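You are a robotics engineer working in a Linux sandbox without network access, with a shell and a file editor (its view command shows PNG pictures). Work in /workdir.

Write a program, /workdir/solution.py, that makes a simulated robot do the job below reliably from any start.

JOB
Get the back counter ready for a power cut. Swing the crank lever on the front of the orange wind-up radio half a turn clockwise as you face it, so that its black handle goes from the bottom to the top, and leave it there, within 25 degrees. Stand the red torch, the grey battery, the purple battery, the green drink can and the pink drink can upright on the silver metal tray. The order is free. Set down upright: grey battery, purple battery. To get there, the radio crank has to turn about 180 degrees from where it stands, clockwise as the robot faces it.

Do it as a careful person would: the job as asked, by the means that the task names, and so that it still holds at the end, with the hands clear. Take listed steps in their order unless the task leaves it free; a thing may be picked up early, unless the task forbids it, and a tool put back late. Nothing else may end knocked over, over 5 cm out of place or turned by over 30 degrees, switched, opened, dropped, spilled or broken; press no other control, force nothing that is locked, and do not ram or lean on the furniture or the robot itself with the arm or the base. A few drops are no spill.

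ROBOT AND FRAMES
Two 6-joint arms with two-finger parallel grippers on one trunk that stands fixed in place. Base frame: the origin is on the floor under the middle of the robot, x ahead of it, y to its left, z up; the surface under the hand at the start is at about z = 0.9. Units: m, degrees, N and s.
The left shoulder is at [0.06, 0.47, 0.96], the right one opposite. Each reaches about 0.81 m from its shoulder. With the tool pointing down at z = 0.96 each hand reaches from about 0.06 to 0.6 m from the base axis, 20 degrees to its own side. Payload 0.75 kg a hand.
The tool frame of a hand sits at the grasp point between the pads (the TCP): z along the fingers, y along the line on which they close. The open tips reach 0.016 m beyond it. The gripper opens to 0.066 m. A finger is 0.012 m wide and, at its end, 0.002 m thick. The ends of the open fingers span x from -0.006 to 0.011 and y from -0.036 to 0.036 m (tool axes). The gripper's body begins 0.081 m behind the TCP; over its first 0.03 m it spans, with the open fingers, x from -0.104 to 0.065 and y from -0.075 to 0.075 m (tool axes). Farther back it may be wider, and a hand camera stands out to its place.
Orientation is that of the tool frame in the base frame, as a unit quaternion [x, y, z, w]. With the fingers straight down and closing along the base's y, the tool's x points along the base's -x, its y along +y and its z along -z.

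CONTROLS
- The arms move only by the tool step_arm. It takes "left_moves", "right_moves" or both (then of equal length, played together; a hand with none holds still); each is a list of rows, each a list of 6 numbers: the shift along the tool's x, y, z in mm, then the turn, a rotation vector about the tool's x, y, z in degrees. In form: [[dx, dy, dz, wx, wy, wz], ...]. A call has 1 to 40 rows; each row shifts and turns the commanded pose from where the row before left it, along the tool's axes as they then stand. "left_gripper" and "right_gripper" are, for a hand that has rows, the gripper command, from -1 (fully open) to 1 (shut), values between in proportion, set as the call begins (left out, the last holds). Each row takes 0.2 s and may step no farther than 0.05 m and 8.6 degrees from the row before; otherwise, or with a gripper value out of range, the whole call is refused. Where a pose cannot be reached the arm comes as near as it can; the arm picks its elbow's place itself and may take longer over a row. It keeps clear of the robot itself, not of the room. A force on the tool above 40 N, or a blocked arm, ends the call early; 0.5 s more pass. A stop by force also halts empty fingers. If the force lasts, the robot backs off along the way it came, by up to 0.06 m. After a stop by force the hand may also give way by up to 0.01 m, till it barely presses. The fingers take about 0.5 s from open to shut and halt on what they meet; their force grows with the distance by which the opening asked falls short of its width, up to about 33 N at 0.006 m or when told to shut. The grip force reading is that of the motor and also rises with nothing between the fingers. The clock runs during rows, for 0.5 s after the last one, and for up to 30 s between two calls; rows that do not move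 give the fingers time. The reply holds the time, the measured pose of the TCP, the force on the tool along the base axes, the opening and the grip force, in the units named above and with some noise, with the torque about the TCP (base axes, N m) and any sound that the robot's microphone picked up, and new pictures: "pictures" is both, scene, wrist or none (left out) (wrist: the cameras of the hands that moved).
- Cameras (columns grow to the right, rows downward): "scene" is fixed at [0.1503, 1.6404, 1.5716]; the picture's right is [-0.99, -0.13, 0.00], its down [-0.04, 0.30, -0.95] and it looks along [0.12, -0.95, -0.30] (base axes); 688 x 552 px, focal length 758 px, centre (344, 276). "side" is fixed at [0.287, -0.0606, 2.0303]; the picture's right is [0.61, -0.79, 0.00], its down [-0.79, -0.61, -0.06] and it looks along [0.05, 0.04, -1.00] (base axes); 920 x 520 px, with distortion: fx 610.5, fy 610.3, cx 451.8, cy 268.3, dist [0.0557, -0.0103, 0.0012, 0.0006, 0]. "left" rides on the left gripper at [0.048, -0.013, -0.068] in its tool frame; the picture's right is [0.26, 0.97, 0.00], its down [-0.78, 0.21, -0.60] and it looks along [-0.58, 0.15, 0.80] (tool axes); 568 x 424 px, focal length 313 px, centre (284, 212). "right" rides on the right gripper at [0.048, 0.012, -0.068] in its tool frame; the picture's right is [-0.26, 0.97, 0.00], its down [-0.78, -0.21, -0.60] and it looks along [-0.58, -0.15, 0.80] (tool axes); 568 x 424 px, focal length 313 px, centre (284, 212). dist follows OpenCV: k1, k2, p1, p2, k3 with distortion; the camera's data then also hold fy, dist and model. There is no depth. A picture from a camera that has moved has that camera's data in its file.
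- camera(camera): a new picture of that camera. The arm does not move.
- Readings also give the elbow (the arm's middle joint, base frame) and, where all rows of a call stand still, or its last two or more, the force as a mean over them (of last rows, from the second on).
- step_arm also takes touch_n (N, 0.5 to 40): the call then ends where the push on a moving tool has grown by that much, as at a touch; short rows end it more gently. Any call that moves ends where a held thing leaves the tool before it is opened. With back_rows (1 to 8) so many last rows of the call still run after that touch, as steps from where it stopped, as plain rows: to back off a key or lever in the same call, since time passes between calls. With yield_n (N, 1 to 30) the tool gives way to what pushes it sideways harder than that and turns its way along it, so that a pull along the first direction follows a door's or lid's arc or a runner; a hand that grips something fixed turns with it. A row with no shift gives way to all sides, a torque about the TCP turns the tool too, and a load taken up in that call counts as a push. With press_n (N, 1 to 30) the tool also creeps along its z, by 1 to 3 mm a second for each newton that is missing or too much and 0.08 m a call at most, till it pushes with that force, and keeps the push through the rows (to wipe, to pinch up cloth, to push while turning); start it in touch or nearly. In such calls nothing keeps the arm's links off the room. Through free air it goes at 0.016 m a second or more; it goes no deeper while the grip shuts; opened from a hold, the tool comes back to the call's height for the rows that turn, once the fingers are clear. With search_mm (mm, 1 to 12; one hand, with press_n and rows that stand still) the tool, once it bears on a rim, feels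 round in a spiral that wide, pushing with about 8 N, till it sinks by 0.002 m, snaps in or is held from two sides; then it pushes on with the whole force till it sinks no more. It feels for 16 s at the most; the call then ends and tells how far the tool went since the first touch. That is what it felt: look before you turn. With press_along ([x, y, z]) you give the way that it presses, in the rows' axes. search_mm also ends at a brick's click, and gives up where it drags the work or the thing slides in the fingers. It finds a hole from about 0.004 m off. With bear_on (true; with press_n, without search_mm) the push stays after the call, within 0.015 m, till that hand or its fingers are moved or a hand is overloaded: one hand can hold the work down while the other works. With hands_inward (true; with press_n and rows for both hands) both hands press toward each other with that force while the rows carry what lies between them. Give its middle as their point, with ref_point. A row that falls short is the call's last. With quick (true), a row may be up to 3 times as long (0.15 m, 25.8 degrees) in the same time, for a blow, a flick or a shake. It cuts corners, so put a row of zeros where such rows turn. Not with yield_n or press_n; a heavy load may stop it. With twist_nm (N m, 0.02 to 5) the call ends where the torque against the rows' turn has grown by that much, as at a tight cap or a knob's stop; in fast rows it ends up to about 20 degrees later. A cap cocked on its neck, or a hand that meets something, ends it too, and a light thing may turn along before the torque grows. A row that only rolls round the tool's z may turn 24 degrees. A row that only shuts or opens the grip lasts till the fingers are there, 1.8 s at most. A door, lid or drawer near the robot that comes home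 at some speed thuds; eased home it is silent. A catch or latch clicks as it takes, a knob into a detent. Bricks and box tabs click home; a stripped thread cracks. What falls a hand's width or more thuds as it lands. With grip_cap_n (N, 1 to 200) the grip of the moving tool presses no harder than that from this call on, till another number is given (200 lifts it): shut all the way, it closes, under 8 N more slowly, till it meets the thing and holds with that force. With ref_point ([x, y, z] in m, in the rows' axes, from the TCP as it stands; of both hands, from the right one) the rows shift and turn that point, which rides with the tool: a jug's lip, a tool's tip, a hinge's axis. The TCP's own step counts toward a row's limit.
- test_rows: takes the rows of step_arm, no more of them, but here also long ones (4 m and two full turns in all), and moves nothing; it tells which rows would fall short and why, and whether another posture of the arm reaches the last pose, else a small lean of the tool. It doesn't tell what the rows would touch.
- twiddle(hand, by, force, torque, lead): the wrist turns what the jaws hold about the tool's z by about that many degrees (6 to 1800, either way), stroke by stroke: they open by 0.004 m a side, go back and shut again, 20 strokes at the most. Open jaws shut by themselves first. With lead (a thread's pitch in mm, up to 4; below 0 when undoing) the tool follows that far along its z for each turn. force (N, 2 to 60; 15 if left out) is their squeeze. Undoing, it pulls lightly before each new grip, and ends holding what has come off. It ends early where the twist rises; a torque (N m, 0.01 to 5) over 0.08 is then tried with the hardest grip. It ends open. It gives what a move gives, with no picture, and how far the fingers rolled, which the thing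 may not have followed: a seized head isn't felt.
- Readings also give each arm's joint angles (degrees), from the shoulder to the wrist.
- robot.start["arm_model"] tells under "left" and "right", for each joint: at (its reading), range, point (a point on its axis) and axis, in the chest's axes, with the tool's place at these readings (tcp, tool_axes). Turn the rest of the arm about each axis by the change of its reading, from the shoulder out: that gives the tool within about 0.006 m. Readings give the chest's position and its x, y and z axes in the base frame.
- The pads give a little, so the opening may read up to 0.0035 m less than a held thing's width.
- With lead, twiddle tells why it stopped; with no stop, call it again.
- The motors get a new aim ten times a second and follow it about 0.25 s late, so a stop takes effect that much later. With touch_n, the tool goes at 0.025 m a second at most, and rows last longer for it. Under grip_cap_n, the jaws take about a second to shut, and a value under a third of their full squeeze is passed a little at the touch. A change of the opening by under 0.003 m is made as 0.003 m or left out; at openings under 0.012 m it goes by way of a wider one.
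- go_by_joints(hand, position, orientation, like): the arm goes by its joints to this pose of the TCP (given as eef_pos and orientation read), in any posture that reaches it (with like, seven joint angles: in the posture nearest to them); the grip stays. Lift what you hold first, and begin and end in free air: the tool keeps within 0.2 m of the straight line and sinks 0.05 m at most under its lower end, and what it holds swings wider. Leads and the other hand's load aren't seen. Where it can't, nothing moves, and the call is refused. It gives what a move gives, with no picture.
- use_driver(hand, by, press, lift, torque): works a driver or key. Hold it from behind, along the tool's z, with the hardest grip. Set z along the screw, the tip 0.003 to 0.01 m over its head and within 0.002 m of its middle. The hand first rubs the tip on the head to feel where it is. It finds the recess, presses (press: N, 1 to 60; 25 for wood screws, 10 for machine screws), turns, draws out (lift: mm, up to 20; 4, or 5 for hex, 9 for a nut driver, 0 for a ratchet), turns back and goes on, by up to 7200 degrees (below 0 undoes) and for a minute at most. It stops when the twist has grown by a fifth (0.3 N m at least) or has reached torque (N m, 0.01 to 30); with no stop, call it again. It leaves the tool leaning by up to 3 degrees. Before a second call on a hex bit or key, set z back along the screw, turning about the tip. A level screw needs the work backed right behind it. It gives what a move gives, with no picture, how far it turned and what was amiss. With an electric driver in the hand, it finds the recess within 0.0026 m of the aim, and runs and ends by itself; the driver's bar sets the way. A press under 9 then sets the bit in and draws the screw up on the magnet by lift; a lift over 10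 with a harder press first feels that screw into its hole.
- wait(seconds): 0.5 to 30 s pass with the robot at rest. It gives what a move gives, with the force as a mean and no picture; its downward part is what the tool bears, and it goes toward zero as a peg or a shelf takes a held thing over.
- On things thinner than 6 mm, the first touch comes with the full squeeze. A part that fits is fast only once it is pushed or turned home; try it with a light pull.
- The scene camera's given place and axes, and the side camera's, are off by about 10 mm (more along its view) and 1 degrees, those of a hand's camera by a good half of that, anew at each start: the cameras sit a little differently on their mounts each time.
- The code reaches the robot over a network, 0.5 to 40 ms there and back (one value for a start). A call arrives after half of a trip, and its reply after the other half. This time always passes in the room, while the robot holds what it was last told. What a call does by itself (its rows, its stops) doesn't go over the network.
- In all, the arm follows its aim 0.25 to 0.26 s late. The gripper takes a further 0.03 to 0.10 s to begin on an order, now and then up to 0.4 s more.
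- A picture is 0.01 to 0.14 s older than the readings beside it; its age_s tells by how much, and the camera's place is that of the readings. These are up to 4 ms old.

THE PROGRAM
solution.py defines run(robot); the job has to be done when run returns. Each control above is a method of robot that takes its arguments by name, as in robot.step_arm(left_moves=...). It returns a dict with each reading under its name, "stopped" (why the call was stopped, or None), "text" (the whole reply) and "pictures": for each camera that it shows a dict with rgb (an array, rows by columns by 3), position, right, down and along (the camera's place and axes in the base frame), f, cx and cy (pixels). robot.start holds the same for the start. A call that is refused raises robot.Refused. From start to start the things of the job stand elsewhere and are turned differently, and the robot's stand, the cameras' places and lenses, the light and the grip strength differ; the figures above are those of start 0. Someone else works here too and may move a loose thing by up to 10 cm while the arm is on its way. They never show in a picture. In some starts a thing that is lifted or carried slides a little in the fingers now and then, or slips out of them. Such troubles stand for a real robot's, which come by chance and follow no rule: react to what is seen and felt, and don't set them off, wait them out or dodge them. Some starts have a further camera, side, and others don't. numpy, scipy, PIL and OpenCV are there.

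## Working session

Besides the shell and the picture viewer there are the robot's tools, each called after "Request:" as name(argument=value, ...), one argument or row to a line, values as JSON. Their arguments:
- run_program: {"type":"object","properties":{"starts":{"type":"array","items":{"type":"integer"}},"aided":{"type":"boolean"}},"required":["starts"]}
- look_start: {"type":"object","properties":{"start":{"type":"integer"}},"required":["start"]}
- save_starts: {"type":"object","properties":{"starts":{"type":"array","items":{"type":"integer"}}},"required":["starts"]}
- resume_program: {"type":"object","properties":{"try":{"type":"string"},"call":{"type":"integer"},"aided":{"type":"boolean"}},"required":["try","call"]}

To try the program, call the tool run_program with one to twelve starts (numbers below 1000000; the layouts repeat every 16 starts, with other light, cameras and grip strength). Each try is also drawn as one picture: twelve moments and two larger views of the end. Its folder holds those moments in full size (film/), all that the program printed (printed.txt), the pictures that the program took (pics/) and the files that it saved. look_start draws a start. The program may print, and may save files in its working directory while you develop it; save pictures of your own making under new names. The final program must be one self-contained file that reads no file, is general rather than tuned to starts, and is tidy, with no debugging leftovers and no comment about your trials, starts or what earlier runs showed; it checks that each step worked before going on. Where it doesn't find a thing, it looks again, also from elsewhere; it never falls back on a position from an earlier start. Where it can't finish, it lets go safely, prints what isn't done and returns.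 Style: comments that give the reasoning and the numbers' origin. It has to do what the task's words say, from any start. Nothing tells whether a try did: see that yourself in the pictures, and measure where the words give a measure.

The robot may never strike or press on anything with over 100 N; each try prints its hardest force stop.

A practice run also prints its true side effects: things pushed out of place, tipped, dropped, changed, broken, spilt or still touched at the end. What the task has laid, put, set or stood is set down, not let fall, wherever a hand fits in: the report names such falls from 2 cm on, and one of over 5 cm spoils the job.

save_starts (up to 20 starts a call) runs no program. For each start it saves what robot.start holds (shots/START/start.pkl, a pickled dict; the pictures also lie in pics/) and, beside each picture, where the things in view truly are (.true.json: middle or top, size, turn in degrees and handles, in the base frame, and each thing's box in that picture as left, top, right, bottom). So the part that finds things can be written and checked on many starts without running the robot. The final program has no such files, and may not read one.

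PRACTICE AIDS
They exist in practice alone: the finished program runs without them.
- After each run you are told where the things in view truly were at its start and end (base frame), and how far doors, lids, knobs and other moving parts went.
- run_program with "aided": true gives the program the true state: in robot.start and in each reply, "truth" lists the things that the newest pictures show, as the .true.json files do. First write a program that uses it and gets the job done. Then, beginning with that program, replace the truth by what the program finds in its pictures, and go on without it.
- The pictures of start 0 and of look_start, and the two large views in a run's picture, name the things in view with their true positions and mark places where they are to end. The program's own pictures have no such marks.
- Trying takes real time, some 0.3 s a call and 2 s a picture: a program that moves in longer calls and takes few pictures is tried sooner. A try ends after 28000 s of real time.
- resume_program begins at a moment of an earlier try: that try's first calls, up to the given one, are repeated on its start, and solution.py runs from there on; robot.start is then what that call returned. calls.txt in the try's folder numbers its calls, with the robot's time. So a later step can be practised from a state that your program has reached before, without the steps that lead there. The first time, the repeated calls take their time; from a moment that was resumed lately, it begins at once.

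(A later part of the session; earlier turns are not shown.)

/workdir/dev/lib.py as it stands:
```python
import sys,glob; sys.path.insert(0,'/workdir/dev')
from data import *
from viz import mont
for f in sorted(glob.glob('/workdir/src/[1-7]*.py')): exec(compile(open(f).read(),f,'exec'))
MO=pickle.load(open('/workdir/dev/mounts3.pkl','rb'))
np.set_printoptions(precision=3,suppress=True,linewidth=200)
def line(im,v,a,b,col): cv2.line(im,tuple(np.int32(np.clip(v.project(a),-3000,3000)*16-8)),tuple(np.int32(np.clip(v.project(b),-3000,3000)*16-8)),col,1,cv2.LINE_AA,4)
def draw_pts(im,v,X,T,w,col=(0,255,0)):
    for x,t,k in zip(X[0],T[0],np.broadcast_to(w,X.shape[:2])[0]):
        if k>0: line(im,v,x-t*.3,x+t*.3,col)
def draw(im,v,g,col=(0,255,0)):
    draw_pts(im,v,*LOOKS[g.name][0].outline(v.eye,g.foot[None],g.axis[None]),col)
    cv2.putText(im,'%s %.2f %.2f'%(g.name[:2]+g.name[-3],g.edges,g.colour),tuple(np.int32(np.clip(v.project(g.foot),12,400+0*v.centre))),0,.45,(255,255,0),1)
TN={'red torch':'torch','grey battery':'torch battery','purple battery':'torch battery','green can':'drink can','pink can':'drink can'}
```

```bash
cd /workdir && cat src/50_reach.py src/60_scene.py
```

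```text
# ---------------------------------------------------------------- reach and clearance

SAG = 0.008     # how far under its aim a moving hand may well be


def risk(gap):
    """Cost of a gap: 1 at a touch, and falling by e with each usual error of the hand's place."""
    return np.exp(np.minimum(-gap / 0.008, 6))


def arm_shape(hand, poses):
    """Elbow and wrist for tool poses, and how much reach is left (m; a joint's degree counts 2 mm)."""
    x, y, z = np.moveaxis(tool_axes(poses * [1, 1, 1, 1, 1, 0]), -1, 0)
    wrist = poses[..., :3] - WRIST_TO_TCP * z
    span, (elbow, angles) = wrist - SHOULDER[hand], elbow_for(hand, wrist)
    length, forearm, side = np.linalg.norm(span, axis=-1), unit(wrist - elbow), unit(np.cross(UP, span))
    bend = np.degrees(np.arccos(np.clip((forearm * z).sum(-1), -1, 1)))
    swivel = np.degrees(np.arctan2((z * side).sum(-1), (z * np.cross(side, forearm)).sum(-1)))
    roll = np.degrees(np.arctan2((forearm * y).sum(-1), -(forearm * x).sum(-1))) + poses[..., 5]
    # The wrist also keeps away from being straight, where it would have to flip over.
    degrees = np.min([81 - np.degrees(angles[..., 0]), 126 - bend, bend - 5, 125 - abs(swivel), 175 - abs(roll)], 0)
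    # Near a straight elbow, its friction reads as a force that can stop the arm in free air.
    short = UPPER_ARM + FOREARM - 0.002 - length
    spare = np.min([2 * short, 0.6 * short, span[..., 0] - 0.03, length - 0.15, 0.002 * degrees], 0)
    return elbow, wrist, spare


def stretch(hand, poses):
    """From the shoulder to the wrist."""
    return np.linalg.norm(backed(poses, WRIST_TO_TCP)[..., :3] - SHOULDER[hand], axis=-1)


def braced(hand, pose, force, lead=(0, 0)):
    """The (point, axes) to command so that the tool, held at a pose, pushes with a force. The joints
    give way like springs; their N m a radian are fitted to the lag that the readings show. The
    shoulder and the elbow are sent further by their `lead`."""
    point, axes = pose[:3], tool_axes(pose)
    elbow, wrist, _ = arm_shape(hand, pose)
    shoulder, (forearm, hinge, _) = SHOULDER[hand], wrist_joints(hand, point, axes).T
    side = unit(np.cross(UP, wrist - shoulder))
    for joint, axis, stiffness, extra in ((wrist, hinge, 60, 0), (wrist, forearm, 60, 0), (elbow, side, 250, lead[1]),
                                          (shoulder, side, 190, lead[0]), (shoulder, UP, 210, 0)):
        give = turn(axis * (np.cross(pose[:3] - joint, force) @ axis / stiffness + extra))
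        point, axes = joint + give @ (point - joint), give @ axes
    return point, axes


def hand_balls(hand, width):
    """Balls (x, y, z, radius in the tool frame) that cover the fingers, the body and the camera."""
    finger = [(0.002, 0.002, 0.009, 0.006), (0.001, 0.005, -0.005, 0.01), (0, 0.008, -0.022, 0.015),
              (0, 0.015, -0.042, 0.021), (0, 0.02, -0.065, 0.025)]
    body = [(-0.008, 0.055, -0.1, 0.024), (0.016, 0.055, -0.1, 0.022), (0, 0.025, -0.105, 0.03)]
    return np.array([(x, s * (width / 2 + y), z, r) for x, y, z, r in finger for s in (1, -1)]
                    + [(x, s * y, z, r) for x, y, z, r in body for s in (1, -1)]
                    + [(0.053, 0.013 * INWARD[hand], -0.076, 0.016), (0.042, 0.013 * INWARD[hand], -0.1, 0.016),
                       (-0.082, 0, -0.103, 0.03), (-0.065, 0, -0.12, 0.028), (-0.035, 0, -0.13, 0.025),
                       (0, 0, -0.135, 0.035), (0, 0, -0.165, 0.035), (0, 0, -0.2, 0.035)])


def prism(middle, half=(0, 0), radius=0.0, bottom=0.0, top=TOP, yaw=0.0):
    """An upright obstacle: a rectangle grown by a radius."""
    return (float(middle[0]), float(middle[1]), yaw, *half, radius, bottom, top)


def level_gap(obstacle, x, y):
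    """Level distance from places to a prism's outline."""
    middle_x, middle_y, yaw, half_x, half_y, radius = np.float32(obstacle[:6])
    u, v = x - middle_x, y - middle_y
    if half_x or half_y:
        u, v = (np.maximum(abs(u * np.cos(yaw) + v * np.sin(yaw)) - half_x, 0),
                np.maximum(abs(v * np.cos(yaw) - u * np.sin(yaw)) - half_y, 0))
    return np.sqrt(u * u + v * v) - radius


class Sweep:
    """The room that an arm takes at many poses."""

    def __init__(self, hand, poses, balls):
        tcp, axes = poses[..., :3], tool_axes(poses)
        elbow, wrist, self.spare = arm_shape(hand, poses)
        forearm = wrist[..., None, :] + np.linspace(0.15, 1, 7)[:, None] * (elbow - wrist)[..., None, :]
        centres = np.concatenate([tcp[..., None, :] + balls[:, :3] @ np.swapaxes(axes, -1, -2), forearm], -2)
        self.x, self.y, self.z = np.ascontiguousarray(np.moveaxis(centres, -1, 0), np.float32)
        self.radii = np.float32(np.r_[balls[:, 3], np.full(7, 0.035)])

    def gap(self, obstacle):
        """Least distance to a prism, for each pose."""
        bottom, top = np.float32(obstacle[6:])
        level, over = level_gap(obstacle, self.x, self.y), np.maximum(self.z - top, bottom - self.z)
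        outside = np.sqrt(np.maximum(level, 0) ** 2 + np.maximum(over, 0) ** 2)
        return (outside + np.minimum(np.maximum(level, over), 0) - self.radii).min(-1)

    def cost(self, obstacles):
        return risk(self.spare) + sum(risk(self.gap(obstacle)) for obstacle in obstacles)


def to_polar(hand, poses):
    """Poses as (radius, bearing, z, azimuth less bearing, lean, roll) about the arm's shoulder.
    Straight lines in these numbers are what the arm does most easily."""
    span = poses[..., :3] - SHOULDER[hand]
    polar = poses.copy()
    polar[..., 0], polar[..., 1] = np.hypot(span[..., 0], span[..., 1]), heading(span)
    polar[..., 3] -= polar[..., 1]
    return polar


def from_polar(hand, polar):
    poses, bearing = np.array(polar, float), np.radians(np.asarray(polar)[..., 1])
    poses[..., 3] += poses[..., 1]
    poses[..., :2] = SHOULDER[hand][:2] + poses[..., :1] * np.stack([np.cos(bearing), np.sin(bearing)], -1)
    return poses


def within_reach(hand, poses):
    """The poses, each nudged as little as will do to be one that the arm reaches."""
    polar, nudges = to_polar(hand, poses), np.r_[np.eye(6), -np.eye(6)] * [0.002, 0, 0, 0.5, 0.5, 1]
    for _ in range(80):
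        short = arm_shape(hand, from_polar(hand, polar))[2] < 0
        if not short.any():
            break
        polar[short] += nudges[arm_shape(hand, from_polar(hand, polar[short, None] + nudges))[2].argmax(1)]
    return from_polar(hand, polar)


def find_route(hand, start, goal, balls, obstacles, edge=None):
    """Poses from start to goal by way of two free corners. For a load, the counter's edge is given:
    it stays behind that and low where it can, so that it comes to no harm if it slips."""
    ends = to_polar(hand, np.array([start, goal]))
    metres = np.array([1, np.radians(ends[:, 0].mean()), 1, 0.002, 0.002, 0.001])

    def routes(rows, count):
        corners = ends[0] + np.array([[0], [0.2], [0.8], [1]]) * (ends[1] - ends[0]) + np.zeros((len(rows), 1, 1))
        corners[:, 1:3, :5] += rows.reshape(-1, 2, 5) / metres[:5]
        corners[..., 2] = np.maximum(corners[..., 2], ends[:, 2].min())
        legs = corners[:, :3, None] + np.linspace(0, 1, count + 1)[1:, None] * np.diff(corners, axis=1)[:, :, None]
        lengths = np.linalg.norm(np.diff(corners, axis=1) * metres, axis=-1)
        return from_polar(hand, legs.reshape(len(rows), -1, 6)), np.repeat(lengths / count, count, 1)

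    def score(rows):
        poses, steps = routes(rows, 9)
        cost = Sweep(hand, shifted(poses, -SAG * UP), balls).cost(obstacles)
        if edge is not None:
            cost += 0.25 * ramp(poses[..., 2] - ends[:, 2].max(), 0, 0.04) + 0.4 * ramp(poses[..., 0] - edge, 0.07, 0)
        return -cost.max(1) - ((cost + 0.02) * steps).sum(1) / 0.05

    spread = np.tile([0.04, 0.04, 0.03, 0.02, 0.01], 2)
    searches = [maximise(score, np.tile([inward, 0, up, 0, 0], 2), spread, 8, 64)
                for inward, up in ((0, 0), (-0.04, 0.1))]
    row = max([(score(np.zeros((1, 10)))[0] + 0.05, np.zeros(10)), *searches], key=lambda result: result[0])[1]
    return routes(row[None], 9)[0][0]

# ---------------------------------------------------------------- what is known of the counter

class Thing:
    """One of the five things: where it is believed to be, how far that may be off, and its axis
    from the foot to the top."""

    def __init__(self, name, place, error, axis=UP):
        self.name, self.solid, self.place, self.error, self.axis = name, LOOKS[name][0], place, error, axis
        self.lost = False

    def top(self):
        return 2 * middle_of(self.solid, self.place, self.axis)[2] - TOP

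    def prism(self, margin=0.0):
        half = (self.solid.height / 2 - 0.6 * self.solid.radius, 0) if lies(self.axis) else (0, 0)
        return prism(self.place, half, self.solid.radius + 0.5 * self.error + margin, top=self.top() + margin / 2,
                     yaw=float(np.radians(heading(self.axis))))

    def patch(self, view):
        """The outline of the part of a picture that it may take up."""
        ends = middle_of(self.solid, self.place, self.axis) + np.array([[-0.5], [0.5]]) * self.solid.height * self.axis
        around = unit(np.cross(self.axis, [[1, 0, 1], [1, 1, 1], [0, 1, 1], [-1, 1, 1]]))
        corners = ends[:, None] + (self.solid.radius + self.error) * np.r_[around, -around]
        return cv2.convexHull(np.int32(np.clip(view.project(corners.reshape(-1, 3)), -2000, 2000)))


class Scene:
    """What is known of the counter, kept up to date from every picture."""

    def __init__(self):
        self.things, self.boxes = {}, {}
        self.tray = self.pivot = None
        self.pivot_error, self.angle = 0.03, 0.0
        self.failed = defaultdict(list)     # for each step, the grasps that didn't work
        self.fetches = Counter()            # for each thing, how often it was laid down again

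    def from_tray(self, local):
        spots = self.tray[0] + 1j * self.tray[1] + np.exp(1j * self.tray[2]) * (local[..., 0] + 1j * local[..., 1])
        return np.stack([spots.real, spots.imag, TOP + 0 * spots.real], -1)

    def to_tray(self, place):
        local = (place[0] - self.tray[0] + 1j * (place[1] - self.tray[1])) * np.exp(-1j * self.tray[2])
        return np.array([local.real, local.imag])

    def tray_outline(self):
        return prism(self.tray, TRAY_FLOOR + 0.015, yaw=self.tray[2])

    def edge(self):
        """The counter's front edge; the radio is bolted down 0.435 behind it."""
        return self.pivot[0] - 0.435

    def prisms(self):
        return {name: thing.prism() for name, thing in self.things.items()}

    def box_prisms(self):
        return [prism(pose, np.array(BOXES[name][1:3]) / 2, radius=0.008, top=TOP + BOXES[name][3], yaw=pose[2])
                for name, pose in self.boxes.items()]

    def obstacles(self, held=None):
        """What a route keeps off. A hand on its way is less sure of its place than one that has
        looked and settled, and a touch is enough to topple a thing, so these get a wide berth."""
        return [*self.fixtures(), *(thing.prism(0.02) for thing in self.things.values() if thing.name != held)]

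    def fixtures(self, crank=True):
        """Everything but the five things. The counter's height is known better than any seen place,
        so it is given a few millimetres low, which weighs its gap accordingly."""
        x, y, _ = self.pivot
        found = [prism((x + 0.1, 0), (0.53, 2), top=TOP - 0.006),
                 prism((x + 0.3, 0), (0.1, 2), top=3),                                  # wall
                 prism((x + 0.2, y + 0.7), (0.1, 0.4), bottom=1.15, top=3),             # key cabinet
                 prism((x + 0.044, y + 0.035), (0.044, 0.105), top=1.085),              # radio
                 prism((x + 0.08, y + 0.035), (0.01, 0.105), top=1.22),                 # its aerial
                 prism((x - 0.012, y + 0.11), radius=0.018, bottom=1.02, top=1.05)]     # its power switch
        if crank:
            side = CRANK_RADIUS * crank_arm(self.angle)[1] / 2
            found.append(prism((x - 0.04, y + side), (0.04, 0.012 + abs(side)), top=PIVOT_HEIGHT + 0.062))
        for local, half in (((0.187, 0), (0.008, 0.13)), ((0, 0.127), (0.19, 0.008))):
            rims = self.from_tray(np.outer([1, -1], local))
            found += [prism(middle, half, top=TOP + 0.016, yaw=self.tray[2]) for middle in rims]
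        return found + self.box_prisms()

    def missing(self, name):
        return name not in self.things or self.things[name].lost

    def on_tray(self, name):
        if self.missing(name) or lies(self.things[name].axis):
            return False
        thing = self.things[name]
        return bool((abs(self.to_tray(thing.place)) < TRAY_FLOOR - thing.solid.radius + 0.008).all())

    def plausible(self, sighting):
        """A fair match, not a part of the radio, and no farther off than someone may have moved it."""
        name, (x, y, _) = sighting.name, sighting.place - self.pivot
        return (sighting.score > 0.62 and sighting.enough and sighting.range < 0.7
                and not (x > -0.03 and abs(y - 0.035) < 0.15 + x)
                and (self.missing(name) or level_distance(sighting.place, self.things[name].place) < 0.15))

    def sightings(self, view):
        """The best reading of one picture: no thing twice, and no two things in one patch of it.
        Only a thing that has gone missing is looked for lying down."""
        rated = []
        for name in LOOKS:
            seeds, thing = standing_seeds(view, name), self.things.get(name)
            if thing and view.shows(at_height(thing.place, 0.2 * TOP + 0.8 * thing.top())):
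                rated.append((0.1, fit_thing(view, name, thing.place, thing.axis, thing.error + 0.005)))
            if thing and (thing.lost or lies(thing.axis)):
                seeds += lying_seeds(view, name, thing)
            rated += [(0.0, fit_thing(view, name, *seed)) for seed in seeds]
        kept = []
        for _, sighting in sorted(rated, key=lambda entry: -entry[0] - entry[1].score):
            if self.plausible(sighting) and not any(
                    other.name == sighting.name or sighting.overlap(other) > 0.55
                    or level_distance(other.place, sighting.place) < 0.03 for other in kept):
                kept.append(sighting)
        return kept

    def see_things(self, views):
        """Take in what some pictures show of the five things. Gives the nearest sighting of each."""
        def support(group):     # rims, tags and half-hidden things can pass for one that lies
            return sum((s.score - (0.7 if lies(s.axis) else 0.5)) / s.error for s in group)

        found, nearest = [sighting for view in views for sighting in self.sightings(view)], {}
        for name in LOOKS:
            own = [sighting for sighting in found if sighting.name == name]
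            groups = [[b for b in own if b.agrees(a)] for a in own if a.clear or not self.missing(name)]
            group = max(groups, key=support, default=None)
            if not group:
                continue
            best = min(group, key=lambda sighting: sighting.error)
            place = np.average([s.place for s in group], 0, [s.error ** -2 for s in group])
            if not self.missing(name) and best.agrees(self.things[name]):
                thing = self.things[name]
                place = np.average([place, thing.place], 0, [best.error ** -2, thing.error ** -2])
                error = min(best.error, thing.error)
            elif any(sighting.clear for sighting in group) and (best.sure or self.missing(name)):
                error = best.error      # a new place needs more proof than a known one
            else:
                continue
            self.things[name], nearest[name] = Thing(name, place, error, best.axis if lies(best.axis) else UP), best
            for sighting in group:
                if sighting.score > 0.85 and sighting.seen > 0.55 and not lies(sighting.axis):
                    sighting.view.bias.learn(sighting.view, np.cross(sighting.axis, UP)[:2])
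        return nearest

    def without_things(self, views):
        return [view.align().without([thing.patch(view) for thing in self.things.values()]) for view in views]

    def see_boxes(self, view):
        """Correct the boxes' places by a close picture. From high up these can be 0.02 off, which is
        all the room that a finger has between a box and a thing beside it."""
        for name, known in self.boxes.items():
            score, pose = fit_box(self.without_things([view]), name, known, 0.025)
            if score > 0.25:
                self.boxes[name] = pose

    def find_tray(self, views):
        """Where some pictures show the tray, and whether that is clearly not where it was."""
        views = self.without_things(views)
        (here, _), (there, pose) = (fit_box(views, "tray", self.tray, within) for within in (0.012, 0.12))
        error = max(place_error(view, at_height(pose, TOP)) for view in views)
        return pose, there > here + 0.12 * len(views) and level_distance(pose, self.tray) > 2 * error

    def see_radio(self, view):
        """Take in the radio if the picture shows it clearly."""
        sighting = RadioSighting(view, self.pivot, self.pivot_error + 0.005)
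        if sighting.score < 0.42:
            return None
        if sighting.score > 0.5:
            view.bias.learn(view, sighting.tilt)
        if sighting.error < self.pivot_error + 0.002:
            self.pivot, self.pivot_error = sighting.place, sighting.error
        self.angle = sighting.angle
        return sighting
```

Request:
run_program(
  starts=[1000,1001,1002,1003,1004,1005,1006,1007,1008,1009,1010,1011],
)

```text
start 1000: the program ran to its end; ended at 603 s after 259 calls; force stops 0; side effects: none; picture: runs/039_start1000/film.png
truly, at the start (base frame, m): radio crank middle [0.707, 0.14, 0.961], turned to 0.0 degrees (shut 0.0, open 360.0); torch battery middle [0.504, -0.3, 0.93], turned 107.0 degrees; baking tray middle [0.484, -0.008, 0.909], turned -5.0 degrees; torch middle [0.334, -0.369, 0.975], turned 44.0 degrees; torch battery middle [0.467, -0.229, 0.93], turned -177.0 degrees; drink can middle [0.331, 0.406, 0.967], turned 176.0 degrees; drink can middle [0.42, 0.23, 0.967], turned 32.0 degrees; pod key middle [0.616, 0.494, 0.904], turned -90.0 degrees; pod key middle [0.616, 0.437, 0.904], turned -84.0 degrees
truly, at the end (base frame, m): radio crank middle [0.707, 0.139, 1.009], turned to 181.4 degrees (shut 0.0, open 360.0); torch battery middle [0.57, -0.07, 0.934], turned -161.0 degrees; baking tray middle [0.484, -0.008, 0.909], turned -5.0 degrees; torch middle [0.355, -0.028, 0.979], turned 81.0 degrees; torch battery middle [0.444, -0.071, 0.934], turned -90.0 degrees; drink can middle [0.387, 0.068, 0.971], turned 139.0 degrees; drink can middle [0.505, 0.031, 0.971], turned 37.0 degrees
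truly, parts that move: radio crank turns from 0 (shut) to 360 (open) degrees: 0 at the start, 0 to 181.4 on the way, 181.4 at the end; wind-up radio power switch turns from 0 (shut) to 90 (open) degrees: 0 at the start, 0 to 0 on the way, 0 at the end
Setback (purple battery): the purple battery doesn't show where it was
The green can has slid 4 mm in the fingers.
Done: the crank is at the top and the things are on the tray.

start 1001: the program ran to its end; ended at 571 s after 253 calls; force stops 0; side effects: none; picture: runs/039_start1001/film.png
truly, at the start (base frame, m): radio crank middle [0.657, 0.04, 0.961], turned to 0.0 degrees (shut 0.0, open 360.0); torch battery middle [0.464, -0.27, 0.93], turned -125.0 degrees; baking tray middle [0.453, -0.009, 0.909], turned 162.0 degrees; torch middle [0.442, -0.361, 0.975], turned 6.0 degrees; torch battery middle [0.54, -0.308, 0.93], turned 175.0 degrees; drink can middle [0.35, 0.389, 0.967], turned 136.0 degrees; drink can middle [0.479, 0.392, 0.967], turned 95.0 degrees; wind-up radio power switch middle [0.67, 0.15, 1.035], turned to 0.0 degrees (shut 0.0, open 90.0); pod key middle [0.612, 0.33, 0.904], turned -72.0 degrees
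truly, at the end (base frame, m): radio crank middle [0.657, 0.039, 1.009], turned to 182.7 degrees (shut 0.0, open 360.0); torch battery middle [0.542, -0.033, 0.934], turned -50.0 degrees; baking tray middle [0.453, -0.009, 0.909], turned 162.0 degrees; torch middle [0.355, -0.017, 0.979], turned 47.0 degrees; torch battery middle [0.461, -0.082, 0.934], turned -129.0 degrees; drink can middle [0.459, 0.023, 0.971], turned 87.0 degrees; drink can middle [0.379, 0.085, 0.971], turned 55.0 degrees
truly, parts that move: radio crank turns from 0 (shut) to 360 (open) degrees: 0 at the start, 0 to 182.7 on the way, 182.7 at the end; wind-up radio power switch turns from 0 (shut) to 90 (open) degrees: 0 at the start, 0 to 0 on the way, 0 at the end; pod key cabinet door turns from 0 (shut) to 105 (open) degrees: 0 at the start, 0 to 0 on the way, 0 at the end
Done: the crank is at the top and the things are on the tray.

start 1002: the program ran to its end; ended at 769 s after 303 calls; force stops 0; side effects: torch red tipped; torch red was dropped, not set down; picture: runs/039_start1002/film.png
truly, at the start (base frame, m): radio crank middle [0.657, 0.09, 0.961], turned to 0.0 degrees (shut 0.0, open 360.0); torch battery middle [0.333, -0.348, 0.93], turned 74.0 degrees; baking tray middle [0.506, -0.01, 0.909], turned -107.0 degrees; torch middle [0.409, -0.344, 0.975], turned 66.0 degrees; torch battery middle [0.479, -0.378, 0.93], turned -158.0 degrees; drink can middle [0.314, 0.366, 0.967], turned -167.0 degrees; drink can middle [0.452, 0.281, 0.967], turned -90.0 degrees; pod key middle [0.565, 0.284, 0.904], turned -72.0 degrees; pod key middle [0.566, 0.34, 0.904], turned -78.0 degrees; wind-up radio power switch middle [0.67, 0.2, 1.035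], turned to 0.0 degrees (shut 0.0, open 90.0); pod key middle [0.566, 0.397, 0.904], turned -84.0 degrees
truly, at the end (base frame, m): radio crank middle [0.657, 0.088, 1.009], turned to 184.2 degrees (shut 0.0, open 360.0); torch battery middle [0.414, -0.04, 0.934], turned 99.0 degrees; baking tray middle [0.506, -0.01, 0.909], turned -107.0 degrees; torch middle [0.398, -0.426, 0.923], turned -50.0 degrees; torch battery middle [0.429, -0.117, 0.934], turned -80.0 degrees; drink can middle [0.493, 0.102, 0.971], turned 161.0 degrees; drink can middle [0.496, -0.002, 0.971], turned -157.0 degrees
truly, parts that move: radio crank turns from 0 (shut) to 360 (open) degrees: 0 at the start, -0.7 to 184.2 on the way, 184.2 at the end; wind-up radio power switch turns from 0 (shut) to 90 (open) degrees: 0 at the start, 0 to 0 on the way, 0 at the end
Setback (red torch): stopped in row 6 (right hand): the held thing left the tool; the commanded pose is now the measured one
Setback (red torch): there is no safe way to take the red torch
Setback (red torch): there is no safe way to take the red torch
Setback (red torch): there is no safe way to take the red torch
Setback (red torch): there is no safe way to take the red torch
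Setback (red torch): there is no safe way to take the red torch
Not done: red torch

start 1003: the program ran to its end; ended at 551 s after 246 calls; force stops 0; side effects: none; picture: runs/039_start1003/film.png
truly, at the start (base frame, m): radio crank middle [0.707, -0.06, 0.961], turned to 0.0 degrees (shut 0.0, open 360.0); torch battery middle [0.504, -0.425, 0.93], turned -14.0 degrees; baking tray middle [0.481, -0.014, 0.909], turned 8.0 degrees; torch middle [0.474, -0.337, 0.975], turned -178.0 degrees; torch battery middle [0.547, -0.265, 0.93], turned -126.0 degrees; drink can middle [0.361, 0.348, 0.967], turned 121.0 degrees; drink can middle [0.393, 0.243, 0.967], turned 161.0 degrees; pod key middle [0.615, 0.265, 0.904], turned -72.0 degrees; pod key middle [0.616, 0.321, 0.904], turned -78.0 degrees
truly, at the end (base frame, m): radio crank middle [0.707, -0.061, 1.009], turned to 181.8 degrees (shut 0.0, open 360.0); torch battery middle [0.451, -0.08, 0.934], turned 69.0 degrees; baking tray middle [0.481, -0.014, 0.909], turned 8.0 degrees; torch middle [0.348, -0.026, 0.979], turned -152.0 degrees; torch battery middle [0.541, -0.068, 0.934], turned -65.0 degrees; drink can middle [0.439, 0.019, 0.971], turned 107.0 degrees; drink can middle [0.558, 0.035, 0.971], turned 109.0 degrees
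truly, parts that move: radio crank turns from 0 (shut) to 360 (open) degrees: 0 at the start, 0 to 181.8 on the way, 181.8 at the end; wind-up radio power switch turns from 0 (shut) to 90 (open) degrees: 0 at the start, 0 to 0 on the way, 0 at the end
Done: the crank is at the top and the things are on the tray.

start 1004: the program ran to its end; ended at 594 s after 261 calls; force stops 0; side effects: none; picture: runs/039_start1004/film.png
truly, at the start (base frame, m): radio crank middle [0.657, 0.14, 0.961], turned to 0.0 degrees (shut 0.0, open 360.0); torch battery middle [0.31, -0.302, 0.93], turned 109.0 degrees; baking tray middle [0.487, 0.164, 0.909], turned -178.0 degrees; torch middle [0.361, -0.21, 0.975], turned 24.0 degrees; torch battery middle [0.627, -0.199, 0.93], turned 52.0 degrees; drink can middle [0.319, 0.419, 0.967], turned 1.0 degrees; drink can middle [0.457, 0.412, 0.967], turned -74.0 degrees; wind-up radio power switch middle [0.67, 0.25, 1.035], turned to 0.0 degrees (shut 0.0, open 90.0); pod key middle [0.609, 0.43, 0.904], turned -72.0 degrees
truly, at the end (base frame, m): radio crank middle [0.657, 0.138, 1.008], turned to 184.7 degrees (shut 0.0, open 360.0); torch battery middle [0.347, 0.16, 0.934], turned 107.0 degrees; baking tray middle [0.487, 0.164, 0.909], turned -178.0 degrees; torch middle [0.473, 0.1, 0.979], turned 7.0 degrees; torch battery middle [0.382, 0.1, 0.934], turned 101.0 degrees; drink can middle [0.436, 0.202, 0.971], turned -24.0 degrees; drink can middle [0.565, 0.202, 0.971], turned -123.0 degrees
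truly, parts that move: radio crank turns from 0 (shut) to 360 (open) degrees: 0 at the start, -0.2 to 184.7 on the way, 184.7 at the end; wind-up radio power switch turns from 0 (shut) to 90 (open) degrees: 0 at the start, 0 to 0 on the way, 0 at the end
Done: the crank is at the top and the things are on the tray.

start 1005: the program ran to its end; ended at 545 s after 240 calls; force stops 0; side effects: none; picture: runs/039_start1005/film.png
truly, at the start (base frame, m): radio crank middle [0.707, 0.09, 0.961], turned to 0.0 degrees (shut 0.0, open 360.0); torch battery middle [0.55, -0.272, 0.93], turned -109.0 degrees; baking tray middle [0.486, 0.162, 0.909], turned 19.0 degrees; torch middle [0.511, -0.193, 0.975], turned -20.0 degrees; torch battery middle [0.59, -0.151, 0.93], turned -27.0 degrees; drink can middle [0.358, 0.552, 0.967], turned 108.0 degrees; drink can middle [0.414, 0.413, 0.967], turned -176.0 degrees; wind-up radio power switch middle [0.72, 0.2, 1.035], turned to 0.0 degrees (shut 0.0, open 90.0); pod key middle [0.615, 0.448, 0.904], turned -72.0 degrees
truly, at the end (base frame, m): radio crank middle [0.707, 0.088, 1.009], turned to 184.0 degrees (shut 0.0, open 360.0); torch battery middle [0.396, 0.056, 0.934], turned -71.0 degrees; baking tray middle [0.483, 0.168, 0.909], turned 21.0 degrees; torch middle [0.367, 0.139, 0.979], turned -29.0 degrees; torch battery middle [0.487, 0.082, 0.934], turned 11.0 degrees; drink can middle [0.473, 0.204, 0.971], turned 29.0 degrees; drink can middle [0.584, 0.162, 0.971], turned 134.0 degrees
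truly, parts that move: radio crank turns from 0 (shut) to 360 (open) degrees: 0 at the start, -0.2 to 184.1 on the way, 184 at the end; wind-up radio power switch turns from 0 (shut) to 90 (open) degrees: 0 at the start, 0 to 0 on the way, 0 at the end
Done: the crank is at the top and the things are on the tray.

start 1006: the program ran to its end; ended at 580 s after 256 calls; force stops 0; side effects: none; picture: runs/039_start1006/film.png
truly, at the start (base frame, m): radio crank middle [0.657, 0.14, 0.961], turned to 0.0 degrees (shut 0.0, open 360.0); torch battery middle [0.566, -0.308, 0.93], turned 165.0 degrees; baking tray middle [0.44, 0.099, 0.909], turned 149.0 degrees; torch middle [0.411, -0.17, 0.975], turned -66.0 degrees; torch battery middle [0.483, -0.176, 0.93], turned 82.0 degrees; drink can middle [0.37, 0.519, 0.967], turned -3.0 degrees; drink can middle [0.547, 0.45, 0.967], turned 97.0 degrees; wind-up radio power switch middle [0.67, 0.25, 1.035], turned to 0.0 degrees (shut 0.0, open 90.0)
truly, at the end (base frame, m): radio crank middle [0.657, 0.139, 1.009], turned to 182.3 degrees (shut 0.0, open 360.0); torch battery middle [0.491, -0.004, 0.934], turned -89.0 degrees; baking tray middle [0.44, 0.099, 0.909], turned 149.0 degrees; torch middle [0.306, 0.103, 0.979], turned -39.0 degrees; torch battery middle [0.41, 0.041, 0.934], turned 119.0 degrees; drink can middle [0.4, 0.166, 0.971], turned -54.0 degrees; drink can middle [0.509, 0.103, 0.971], turned 60.0 degrees
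truly, parts that move: radio crank turns from 0 (shut) to 360 (open) degrees: 0 at the start, -0.1 to 182.3 on the way, 182.3 at the end; wind-up radio power switch turns from 0 (shut) to 90 (open) degrees: 0 at the start, 0 to 0 on the way, 0 at the end; pod key cabinet door turns from 0 (shut) to 105 (open) degrees: 0 at the start, 0 to 0 on the way, 0 at the end
The grey battery has slid 4 mm in the fingers.
Done: the crank is at the top and the things are on the tray.

start 1007: the program ran to its end; ended at 551 s after 249 calls; force stops 0; side effects: none; picture: runs/039_start1007/film.png
truly, at the start (base frame, m): radio crank middle [0.707, -0.16, 0.961], turned to 0.0 degrees (shut 0.0, open 360.0); torch battery middle [0.517, -0.389, 0.93], turned -53.0 degrees; baking tray middle [0.477, -0.062, 0.909], turned -12.0 degrees; torch middle [0.419, -0.373, 0.975], turned 103.0 degrees; torch battery middle [0.624, -0.378, 0.93], turned -148.0 degrees; drink can middle [0.474, 0.19, 0.967], turned 5.0 degrees; drink can middle [0.447, 0.311, 0.967], turned -8.0 degrees; pod key middle [0.616, 0.436, 0.904], turned -90.0 degrees; pod key middle [0.616, 0.379, 0.904], turned -84.0 degrees; pod key middle [0.616, 0.322, 0.904], turned -78.0 degrees; pod key middle [0.615, 0.266, 0.904], turned -72.0 degrees; petty cash box lid middle [0.723, 0.62, 0.976], turned to -0.0 degrees (shut 0.0, open 105.0); petty cash box middle [0.725, 0.62, 0.926], turned -90.0 degrees; wind-up radio power switch middle [0.72, -0.05, 1.035], turned to 0.0 degrees (shut 0.0, open 90.0)
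truly, at the end (base frame, m): radio crank middle [0.707, -0.162, 1.008], turned to 184.9 degrees (shut 0.0, open 360.0); torch battery middle [0.569, -0.092, 0.934], turned 17.0 degrees; baking tray middle [0.477, -0.062, 0.909], turned -12.0 degrees; torch middle [0.376, -0.083, 0.979], turned 139.0 degrees; torch battery middle [0.495, -0.143, 0.934], turned -90.0 degrees; drink can middle [0.482, -0.026, 0.971], turned -89.0 degrees; drink can middle [0.41, 0.019, 0.971], turned -39.0 degrees
truly, parts that move: radio crank turns from 0 (shut) to 360 (open) degrees: 0 at the start, 0 to 184.9 on the way, 184.9 at the end; petty cash box lid turns from 0 (shut) to 105 (open) degrees: -0 at the start, -0 to -0 on the way, -0 at the end; wind-up radio power switch turns from 0 (shut) to 90 (open) degrees: 0 at the start, 0 to 0 on the way, 0 at the end
Done: the crank is at the top and the things are on the tray.

start 1008: the program ran to its end; ended at 606 s after 275 calls; force stops 0; side effects: none; picture: runs/039_start1008/film.png
truly, at the start (base frame, m): radio crank middle [0.657, 0.09, 0.961], turned to 0.0 degrees (shut 0.0, open 360.0); torch battery middle [0.308, -0.386, 0.93], turned -103.0 degrees; baking tray middle [0.475, 0.037, 0.909], turned 82.0 degrees; torch middle [0.38, -0.243, 0.975], turned 52.0 degrees; torch battery middle [0.503, -0.314, 0.93], turned 45.0 degrees; drink can middle [0.364, 0.408, 0.967], turned 133.0 degrees; drink can middle [0.368, 0.303, 0.967], turned -91.0 degrees; pod key middle [0.565, 0.309, 0.904], turned -72.0 degrees; wind-up radio power switch middle [0.67, 0.2, 1.035], turned to 0.0 degrees (shut 0.0, open 90.0); pod key middle [0.566, 0.365, 0.904], turned -78.0 degrees
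truly, at the end (base frame, m): radio crank middle [0.657, 0.087, 1.008], turned to 187.4 degrees (shut 0.0, open 360.0); torch battery middle [0.393, -0.087, 0.934], turned -86.0 degrees; baking tray middle [0.475, 0.037, 0.909], turned 82.0 degrees; torch middle [0.436, 0.001, 0.979], turned 69.0 degrees; torch battery middle [0.496, -0.099, 0.934], turned 123.0 degrees; drink can middle [0.416, 0.133, 0.971], turned 101.0 degrees; drink can middle [0.522, 0.121, 0.971], turned -156.0 degrees
truly, parts that move: radio crank turns from 0 (shut) to 360 (open) degrees: 0 at the start, -0.2 to 187.4 on the way, 187.4 at the end; wind-up radio power switch turns from 0 (shut) to 90 (open) degrees: 0 at the start, 0 to 0 on the way, 0 at the end
Setback (purple battery): the purple battery doesn't show where it was
Done: the crank is at the top and the things are on the tray.

start 1009: the program ran to its end; ended at 556 s after 256 calls; force stops 0; side effects: none; picture: runs/039_start1009/film.png
truly, at the start (base frame, m): radio crank middle [0.707, -0.16, 0.961], turned to 0.0 degrees (shut 0.0, open 360.0); torch battery middle [0.499, -0.315, 0.93], turned 85.0 degrees; baking tray middle [0.462, -0.105, 0.909], turned 3.0 degrees; torch middle [0.362, -0.361, 0.975], turned 51.0 degrees; torch battery middle [0.56, -0.293, 0.93], turned -6.0 degrees; drink can middle [0.393, 0.206, 0.967], turned -157.0 degrees; drink can middle [0.559, 0.103, 0.967], turned -95.0 degrees; pod key middle [0.615, 0.237, 0.904], turned -72.0 degrees; pod key middle [0.616, 0.293, 0.904], turned -78.0 degrees
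truly, at the end (base frame, m): radio crank middle [0.707, -0.161, 1.009], turned to 182.0 degrees (shut 0.0, open 360.0); torch battery middle [0.37, -0.175, 0.934], turned 138.0 degrees; baking tray middle [0.462, -0.105, 0.909], turned 3.0 degrees; torch middle [0.453, -0.105, 0.979], turned 74.0 degrees; torch battery middle [0.557, -0.164, 0.934], turned 35.0 degrees; drink can middle [0.359, -0.076, 0.971], turned 165.0 degrees; drink can middle [0.543, -0.03, 0.971], turned -89.0 degrees
truly, parts that move: radio crank turns from 0 (shut) to 360 (open) degrees: 0 at the start, -0.2 to 182 on the way, 182 at the end; wind-up radio power switch turns from 0 (shut) to 90 (open) degrees: 0 at the start, 0 to 0 on the way, 0 at the end; pod key cabinet door turns from 0 (shut) to 105 (open) degrees: 0 at the start, 0 to 0 on the way, 0 at the end
Done: the crank is at the top and the things are on the tray.

start 1010: the program ran to its end; ended at 548 s after 251 calls; force stops 0; side effects: none; picture: runs/039_start1010/film.png
truly, at the start (base frame, m): radio crank middle [0.707, -0.16, 0.961], turned to 0.0 degrees (shut 0.0, open 360.0); torch battery middle [0.519, -0.614, 0.93], turned -22.0 degrees; baking tray middle [0.408, -0.135, 0.909], turned -87.0 degrees; torch middle [0.41, -0.465, 0.975], turned -179.0 degrees; torch battery middle [0.596, -0.366, 0.93], turned -98.0 degrees; drink can middle [0.389, 0.263, 0.967], turned 38.0 degrees; drink can middle [0.363, 0.148, 0.967], turned 133.0 degrees; pod key middle [0.586, 0.3, 0.904], turned -90.0 degrees; pod key middle [0.586, 0.243, 0.904], turned -84.0 degrees; petty cash box lid middle [0.723, 0.62, 0.976], turned to -0.0 degrees (shut 0.0, open 105.0); pod key middle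 [0.586, 0.186, 0.904], turned -78.0 degrees; petty cash box middle [0.725, 0.62, 0.926], turned -90.0 degrees; silver coin middle [0.585, 0.8, 0.901], turned 90.0 degrees; pod key middle [0.585, 0.13, 0.904], turned -72.0 degrees
truly, at the end (base frame, m): radio crank middle [0.707, -0.162, 1.009], turned to 184.1 degrees (shut 0.0, open 360.0); torch battery middle [0.366, -0.259, 0.934], turned 106.0 degrees; baking tray middle [0.408, -0.135, 0.909], turned -87.0 degrees; torch middle [0.463, -0.201, 0.979], turned -146.0 degrees; torch battery middle [0.4, -0.134, 0.934], turned -49.0 degrees; drink can middle [0.327, -0.043, 0.971], turned 35.0 degrees; drink can middle [0.431, -0.047, 0.971], turned 81.0 degrees
truly, parts that move: radio crank turns from 0 (shut) to 360 (open) degrees: 0 at the start, 0 to 184.1 on the way, 184.1 at the end; petty cash box lid turns from 0 (shut) to 105 (open) degrees: -0 at the start, -0 to -0 on the way, -0 at the end; wind-up radio power switch turns from 0 (shut) to 90 (open) degrees: 0 at the start, 0 to 0 on the way, 0 at the end
The green can has slid 4 mm in the fingers.
Done: the crank is at the top and the things are on the tray.

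start 1011: the program ran to its end; ended at 538 s after 242 calls; force stops 0; side effects: none; picture: runs/039_start1011/film.png
truly, at the start (base frame, m): radio crank middle [0.657, 0.09, 0.961], turned to 0.0 degrees (shut 0.0, open 360.0); torch battery middle [0.412, -0.322, 0.93], turned 139.0 degrees; baking tray middle [0.458, 0.031, 0.909], turned 15.0 degrees; torch middle [0.35, -0.215, 0.975], turned -152.0 degrees; torch battery middle [0.571, -0.219, 0.93], turned -39.0 degrees; drink can middle [0.386, 0.47, 0.967], turned -135.0 degrees; drink can middle [0.451, 0.289, 0.967], turned 16.0 degrees; pod key middle [0.533, 0.38, 0.904], turned -72.0 degrees; wind-up radio power switch middle [0.67, 0.2, 1.035], turned to 0.0 degrees (shut 0.0, open 90.0); pod key middle [0.534, 0.436, 0.904], turned -78.0 degrees; pod key middle [0.534, 0.493, 0.904], turned -84.0 degrees
truly, at the end (base frame, m): radio crank middle [0.657, 0.09, 1.009], turned to 180.8 degrees (shut 0.0, open 360.0); torch battery middle [0.405, -0.05, 0.934], turned -145.0 degrees; baking tray middle [0.458, 0.031, 0.909], turned 15.0 degrees; torch middle [0.53, -0.027, 0.979], turned -149.0 degrees; torch battery middle [0.454, 0.026, 0.934], turned -59.0 degrees; drink can middle [0.35, 0.042, 0.971], turned 169.0 degrees; drink can middle [0.532, 0.076, 0.971], turned -12.0 degrees
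truly, parts that move: radio crank turns from 0 (shut) to 360 (open) degrees: 0 at the start, -0.4 to 180.8 on the way, 180.8 at the end; wind-up radio power switch turns from 0 (shut) to 90 (open) degrees: 0 at the start, 0 to 0 on the way, 0 at the end
Done: the crank is at the top and the things are on the tray.
```

View /workdir/runs/039_start1002/film.png

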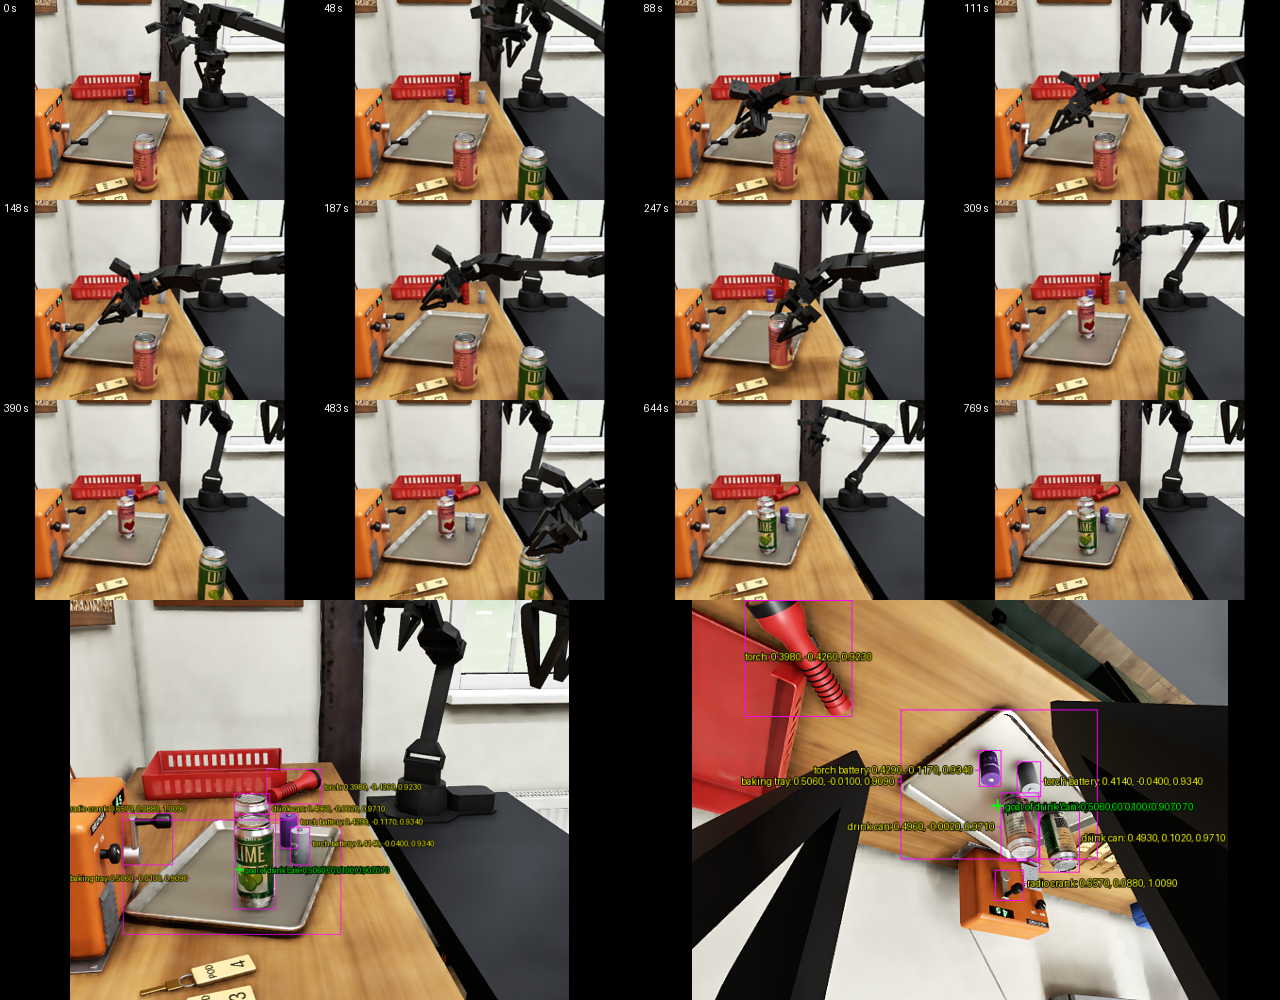

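```bash
cd /workdir && ls runs/039_start1002/pics | grep png | tr '\n' ' '; echo; grep -n joints runs/039_start1002/calls.txt; cat dev/pics.py | head -60; cat tools/pm.py; cat dev/s1.py
```

```text
000_left.png 000_right.png 000_scene.png 000_side.png 001_left.png 002_left.png 004_left.png 005_right.png 007_right.png 008_right.png 013_left.png 017_right.png 022_left.png 026_left.png 029_left.png 049_left.png 052_left.png 071_left.png 074_left.png 093_left.png 095_left.png 109_left.png 112_left.png 115_left.png 119_left.png 122_left.png 125_left.png 128_left.png 131_left.png 133_right.png 147_left.png 151_right.png 154_right.png 156_right.png 159_right.png 161_right.png 164_right.png 173_left.png 175_left.png 179_right.png 181_right.png 184_right.png 187_left.png 189_left.png 193_right.png 195_right.png 198_right.png 201_right.png 204_right.png 207_right.png 210_right.png 212_right.png 214_right.png 215_left.png 226_right.png 229_left.png 232_left.png 236_left.png 239_left.png 241_left.png 243_left.png 245_left.png 246_right.png 259_left.png 263_right.png 266_right.png 269_right.png 272_right.png 275_right.png 280_right.png 283_right.png 284_left.png 296_right.png 299_right.png 302_left.png 304_left.png 307_right.png 309_right.png 312_right.png 315_left.png 317_left.png 320_right.png 322_right.png 325_right.png 328_left.png 330_left.png 333_right.png 335_right.png 338_right.png 341_left.png 344_right.png 347_left.png 
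136:136 323.6 s go_by_joints
from lib import *
import json,os
_S=pickle.load(open('/workdir/shots/0/start.pkl','rb'))
def _mount(h):
    p=_S['pictures'][h]; R=Rotation.from_quat(_S[h+'_orientation']).as_matrix()
    return R.T@np.array([p[k] for k in('right','down','along')]).T, R.T@(np.array(p['position'])-_S[h+'_eef_pos'])
MT={h:_mount(h) for h in HANDS}
def names(run): return [os.path.basename(f)[:-4] for f in sorted(glob.glob('/workdir/runs/%s/pics/*t.png'%run)) if not os.path.basename(f).startswith('000')]
def pic(run,n):
    f='/workdir/runs/%s/pics/%s'%(run,n); h=n.split('_')[1]
    p=json.load(open(f+'.json')); p={k:np.array(v) if isinstance(v,list) else v for k,v in p.items()}
    p['rgb']=np.ascontiguousarray(cv2.imread(f+'.png')[...,::-1])
    R=Rotation.from_matrix(np.array([p[k] for k in('right','down','along')]).T@MT[h][0].T).as_matrix()
    return h,p,(p['position']-R@MT[h][1],R)
def width_of(p,pose,b):
    dark=p['rgb'].max(2)<60; best=None
    v=View(p,pose,OPEN,b)
    for w in (.066,.058,.054,.052,.033,.024):
        m=np.zeros(dark.shape,np.uint8)
        for corners in finger_outlines(w):
            a,bb,c,d=v.project(v.tcp+corners@(turn(v.tilt)@v.tool).T); cv2.fillPoly(m,[np.int32([a,bb,c,d])],1)
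        s=dark[m>0].mean()
        if best is None or s>best[0]+.003: best=s,w
    return best[1]
def replay(run):
    """yields (name, view, width, scene) after the survey; the scene is tracked roughly"""
    N=names(run); B={h:Bias(h) for h in HANDS}; views=[]; scene=Scene()
    for h in HANDS:
        sh=[pic(run,'000_'+h)]+[pic(run,n) for n in N if n.endswith(h)][:3]
        q,m=fit_mount(h,[s[1] for s in sh],sh[-1][2])
        if q>.3: B[h].mount=m
        views+=[View(s[1],s[2],OPEN,B[h]) for s in sh]
    radios=[RadioSighting(v) for v in views]; radio=max(radios,key=lambda s:s.score)
    scene.pivot,scene.pivot_error=radio.place,radio.error
    for s in radios:
        if s.score>.5 and level_distance(s.place,radio.place)<.06: s.view.bias.learn(s.view,s.tilt)
    scene.see_things([v.align() for v in views])
    scene.tray=fit_box([v.align() for v in views],'tray')[1]
    two=[View(*pic(run,n)[1:],OPEN,B[n.split('_')[1]]) for n in N[6:8]]
    scene.see_things(two); scene.tray=scene.find_tray(two)[0]
    for n in N[6:]:
        h,p,pose=pic(run,n); w=width_of(p,pose,B[h])
        yield n,View(p,pose,w,B[h]),w,scene
import cv2,numpy as np,glob,sys
run,a,b=sys.argv[1],int(sys.argv[2]),int(sys.argv[3]); ims=[]
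for f in sorted(glob.glob(f'/workdir/runs/{run}/pics/*t.png')):
    n=f.split('/')[-1][:-4]
    if a<=int(n[:3])<=b:
        im=cv2.resize(cv2.imread(f),(380,284)); cv2.putText(im,n,(5,20),0,0.7,(0,255,0),2); ims.append(im)
ims+=[0*ims[0]]*(-len(ims)%5)
cv2.imwrite('/workdir/view/a.png',np.vstack([np.hstack(ims[i:i+5]) for i in range(0,len(ims),5)]))
"toppled cases: planning only"
from p2 import *
import os,copy as cp
def plans():
    if os.path.exists('/workdir/dev/plans.pkl'): return pickle.load(open('/workdir/dev/plans.pkl','rb'))
    P={}
    for s in sorted(L):
        sc=mkscene(L[s]); P[s]=[tuple(x) for x in plan(sc,list(LOOKS),list(LOOKS))]; print(s,[(x[0],x[1],round(x[2],2)) for x in P[s]],flush=True)
    pickle.dump(P,open('/workdir/dev/plans.pkl','wb')); return P
def body(t): return t.place+np.linspace(-.5,.5,5)[:,None]*(t.solid.height-t.solid.radius)*t.axis*[1,1,0]
def free(sc,t,rim=False):
    b=body(t); obs=[o.prism(-0.5*o.error) for o in sc.things.values() if o.name!=t.name]+[prism(p,(BOXES[n][1]/2,BOXES[n][2]/2),yaw=p[2]) for n,p in sc.boxes.items()]+sc.fixtures()[3:4]
    if rim: obs+=sc.fixtures()[-6:-2]
    return min(min(level_gap(o,*b.T[:2]).min() for o in obs)-t.solid.radius, t.place[0]-sc.edge()-.01)
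def case(i):
    r=np.random.default_rng(i); s=sorted(L)[i%len(L)]
    while True:
        sc=mkscene(L[s]); sc.angle=180.; st=[Step(*x) for x in P[s]]; k=r.integers(5)
        for x in st[:k]: sc.things[x.name]=Thing(x.name,at_height(x.put,TOP),.01)
        x=st[k]; a=r.uniform(0,2*np.pi); ax=np.array([np.cos(a),np.sin(a),0]); so=LOOKS[x.name][0]
        if so is CAN and r.random()<.5: continue
        p=at_height(x.take+r.random()*(x.put-x.take),TOP)+ax*(so.height/2+so.radius)+np.cross(UP,ax)*r.normal()*.04
        t=sc.things[x.name]=Thing(x.name,p,.012,ax)
        if free(sc,t)>0: return s,sc,x.name
P=plans()
if __name__=='__main__':
  res=[]
  for i in (range(int(sys.argv[1]),int(sys.argv[2])) if len(sys.argv)==3 else map(int,sys.argv[1].split(','))):
    s,sc,name=case(i); t=sc.things[name]; txt='%3d L%-2d %-14s %s %4.0f:'%(i,s,name,t.place[:2],heading(t.axis)); t0=time.process_time(); worst=0; ok=False; nf=0
    for it in range(10):
        todo=[n for n in LOOKS if not sc.on_tray(n)]
        x=plan(sc,todo,todo)[0]; t=sc.things[x.name]
        if x.name!=name: sc.things[x.name]=Thing(x.name,at_height(x.put,TOP),.01); txt+=' .'; continue
        worst=max(worst,x.cost)
        A,Bx=tool_axes(x.take),tool_axes(x.put); ax=Bx@A.T@t.axis; mid=x.put[:3]+Bx@A.T@(middle_of(t.solid,t.place,t.axis)-x.take[:3])
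        txt+=' %s%s %.1f L%.0f'%('F' if lies(ax) else 'C',x.hand[0],x.cost,np.degrees(np.arccos(-A[:,2]@t.axis)))
        if x.cost>8: break
        if not lies(ax): ok=True; break
        t=sc.things[name]=Thing(name,at_height(mid,TOP)+np.r_[np.random.default_rng(it).normal(size=2)*.008,0],.01,ax); nf+=1; sc.fetches[name]+=1
        txt+=' >%s %.0f g%.0f'%(t.place[:2],heading(ax),1000*free(sc,t,True))
        if nf>3: break
    res.append((ok,nf,worst,x.cost)); print(txt,'' if ok else 'FAIL','%.0fs'%(time.process_time()-t0),flush=True)
  res=np.array(res); print('ok',res[:,0].mean(),'fetches',np.bincount(res[:,1].astype(int)),'last>1',(res[:,3]>1).mean(),'last>2',(res[:,3]>2).mean())
```

```bash
cd /workdir && python tools/pm.py 039_start1002 151 195; sed -n 124,140p runs/039_start1002/calls.txt | tr '\n' ';'
```

```text
124 298.9 s step_arm;125 299.6 s step_arm;126 304.1 s step_arm;127 304.8 s step_arm;128 309.4 s step_arm;129 310.1 s step_arm;130 314.4 s step_arm;131 315.1 s step_arm;132 317.8 s step_arm;133 319.9 s step_arm;134 320.6 s step_arm;135 322.9 s step_arm;136 323.6 s go_by_joints;137 325.7 s step_arm;138 327.1 s step_arm;139 328.0 s step_arm;140 331.8 s step_arm;
```

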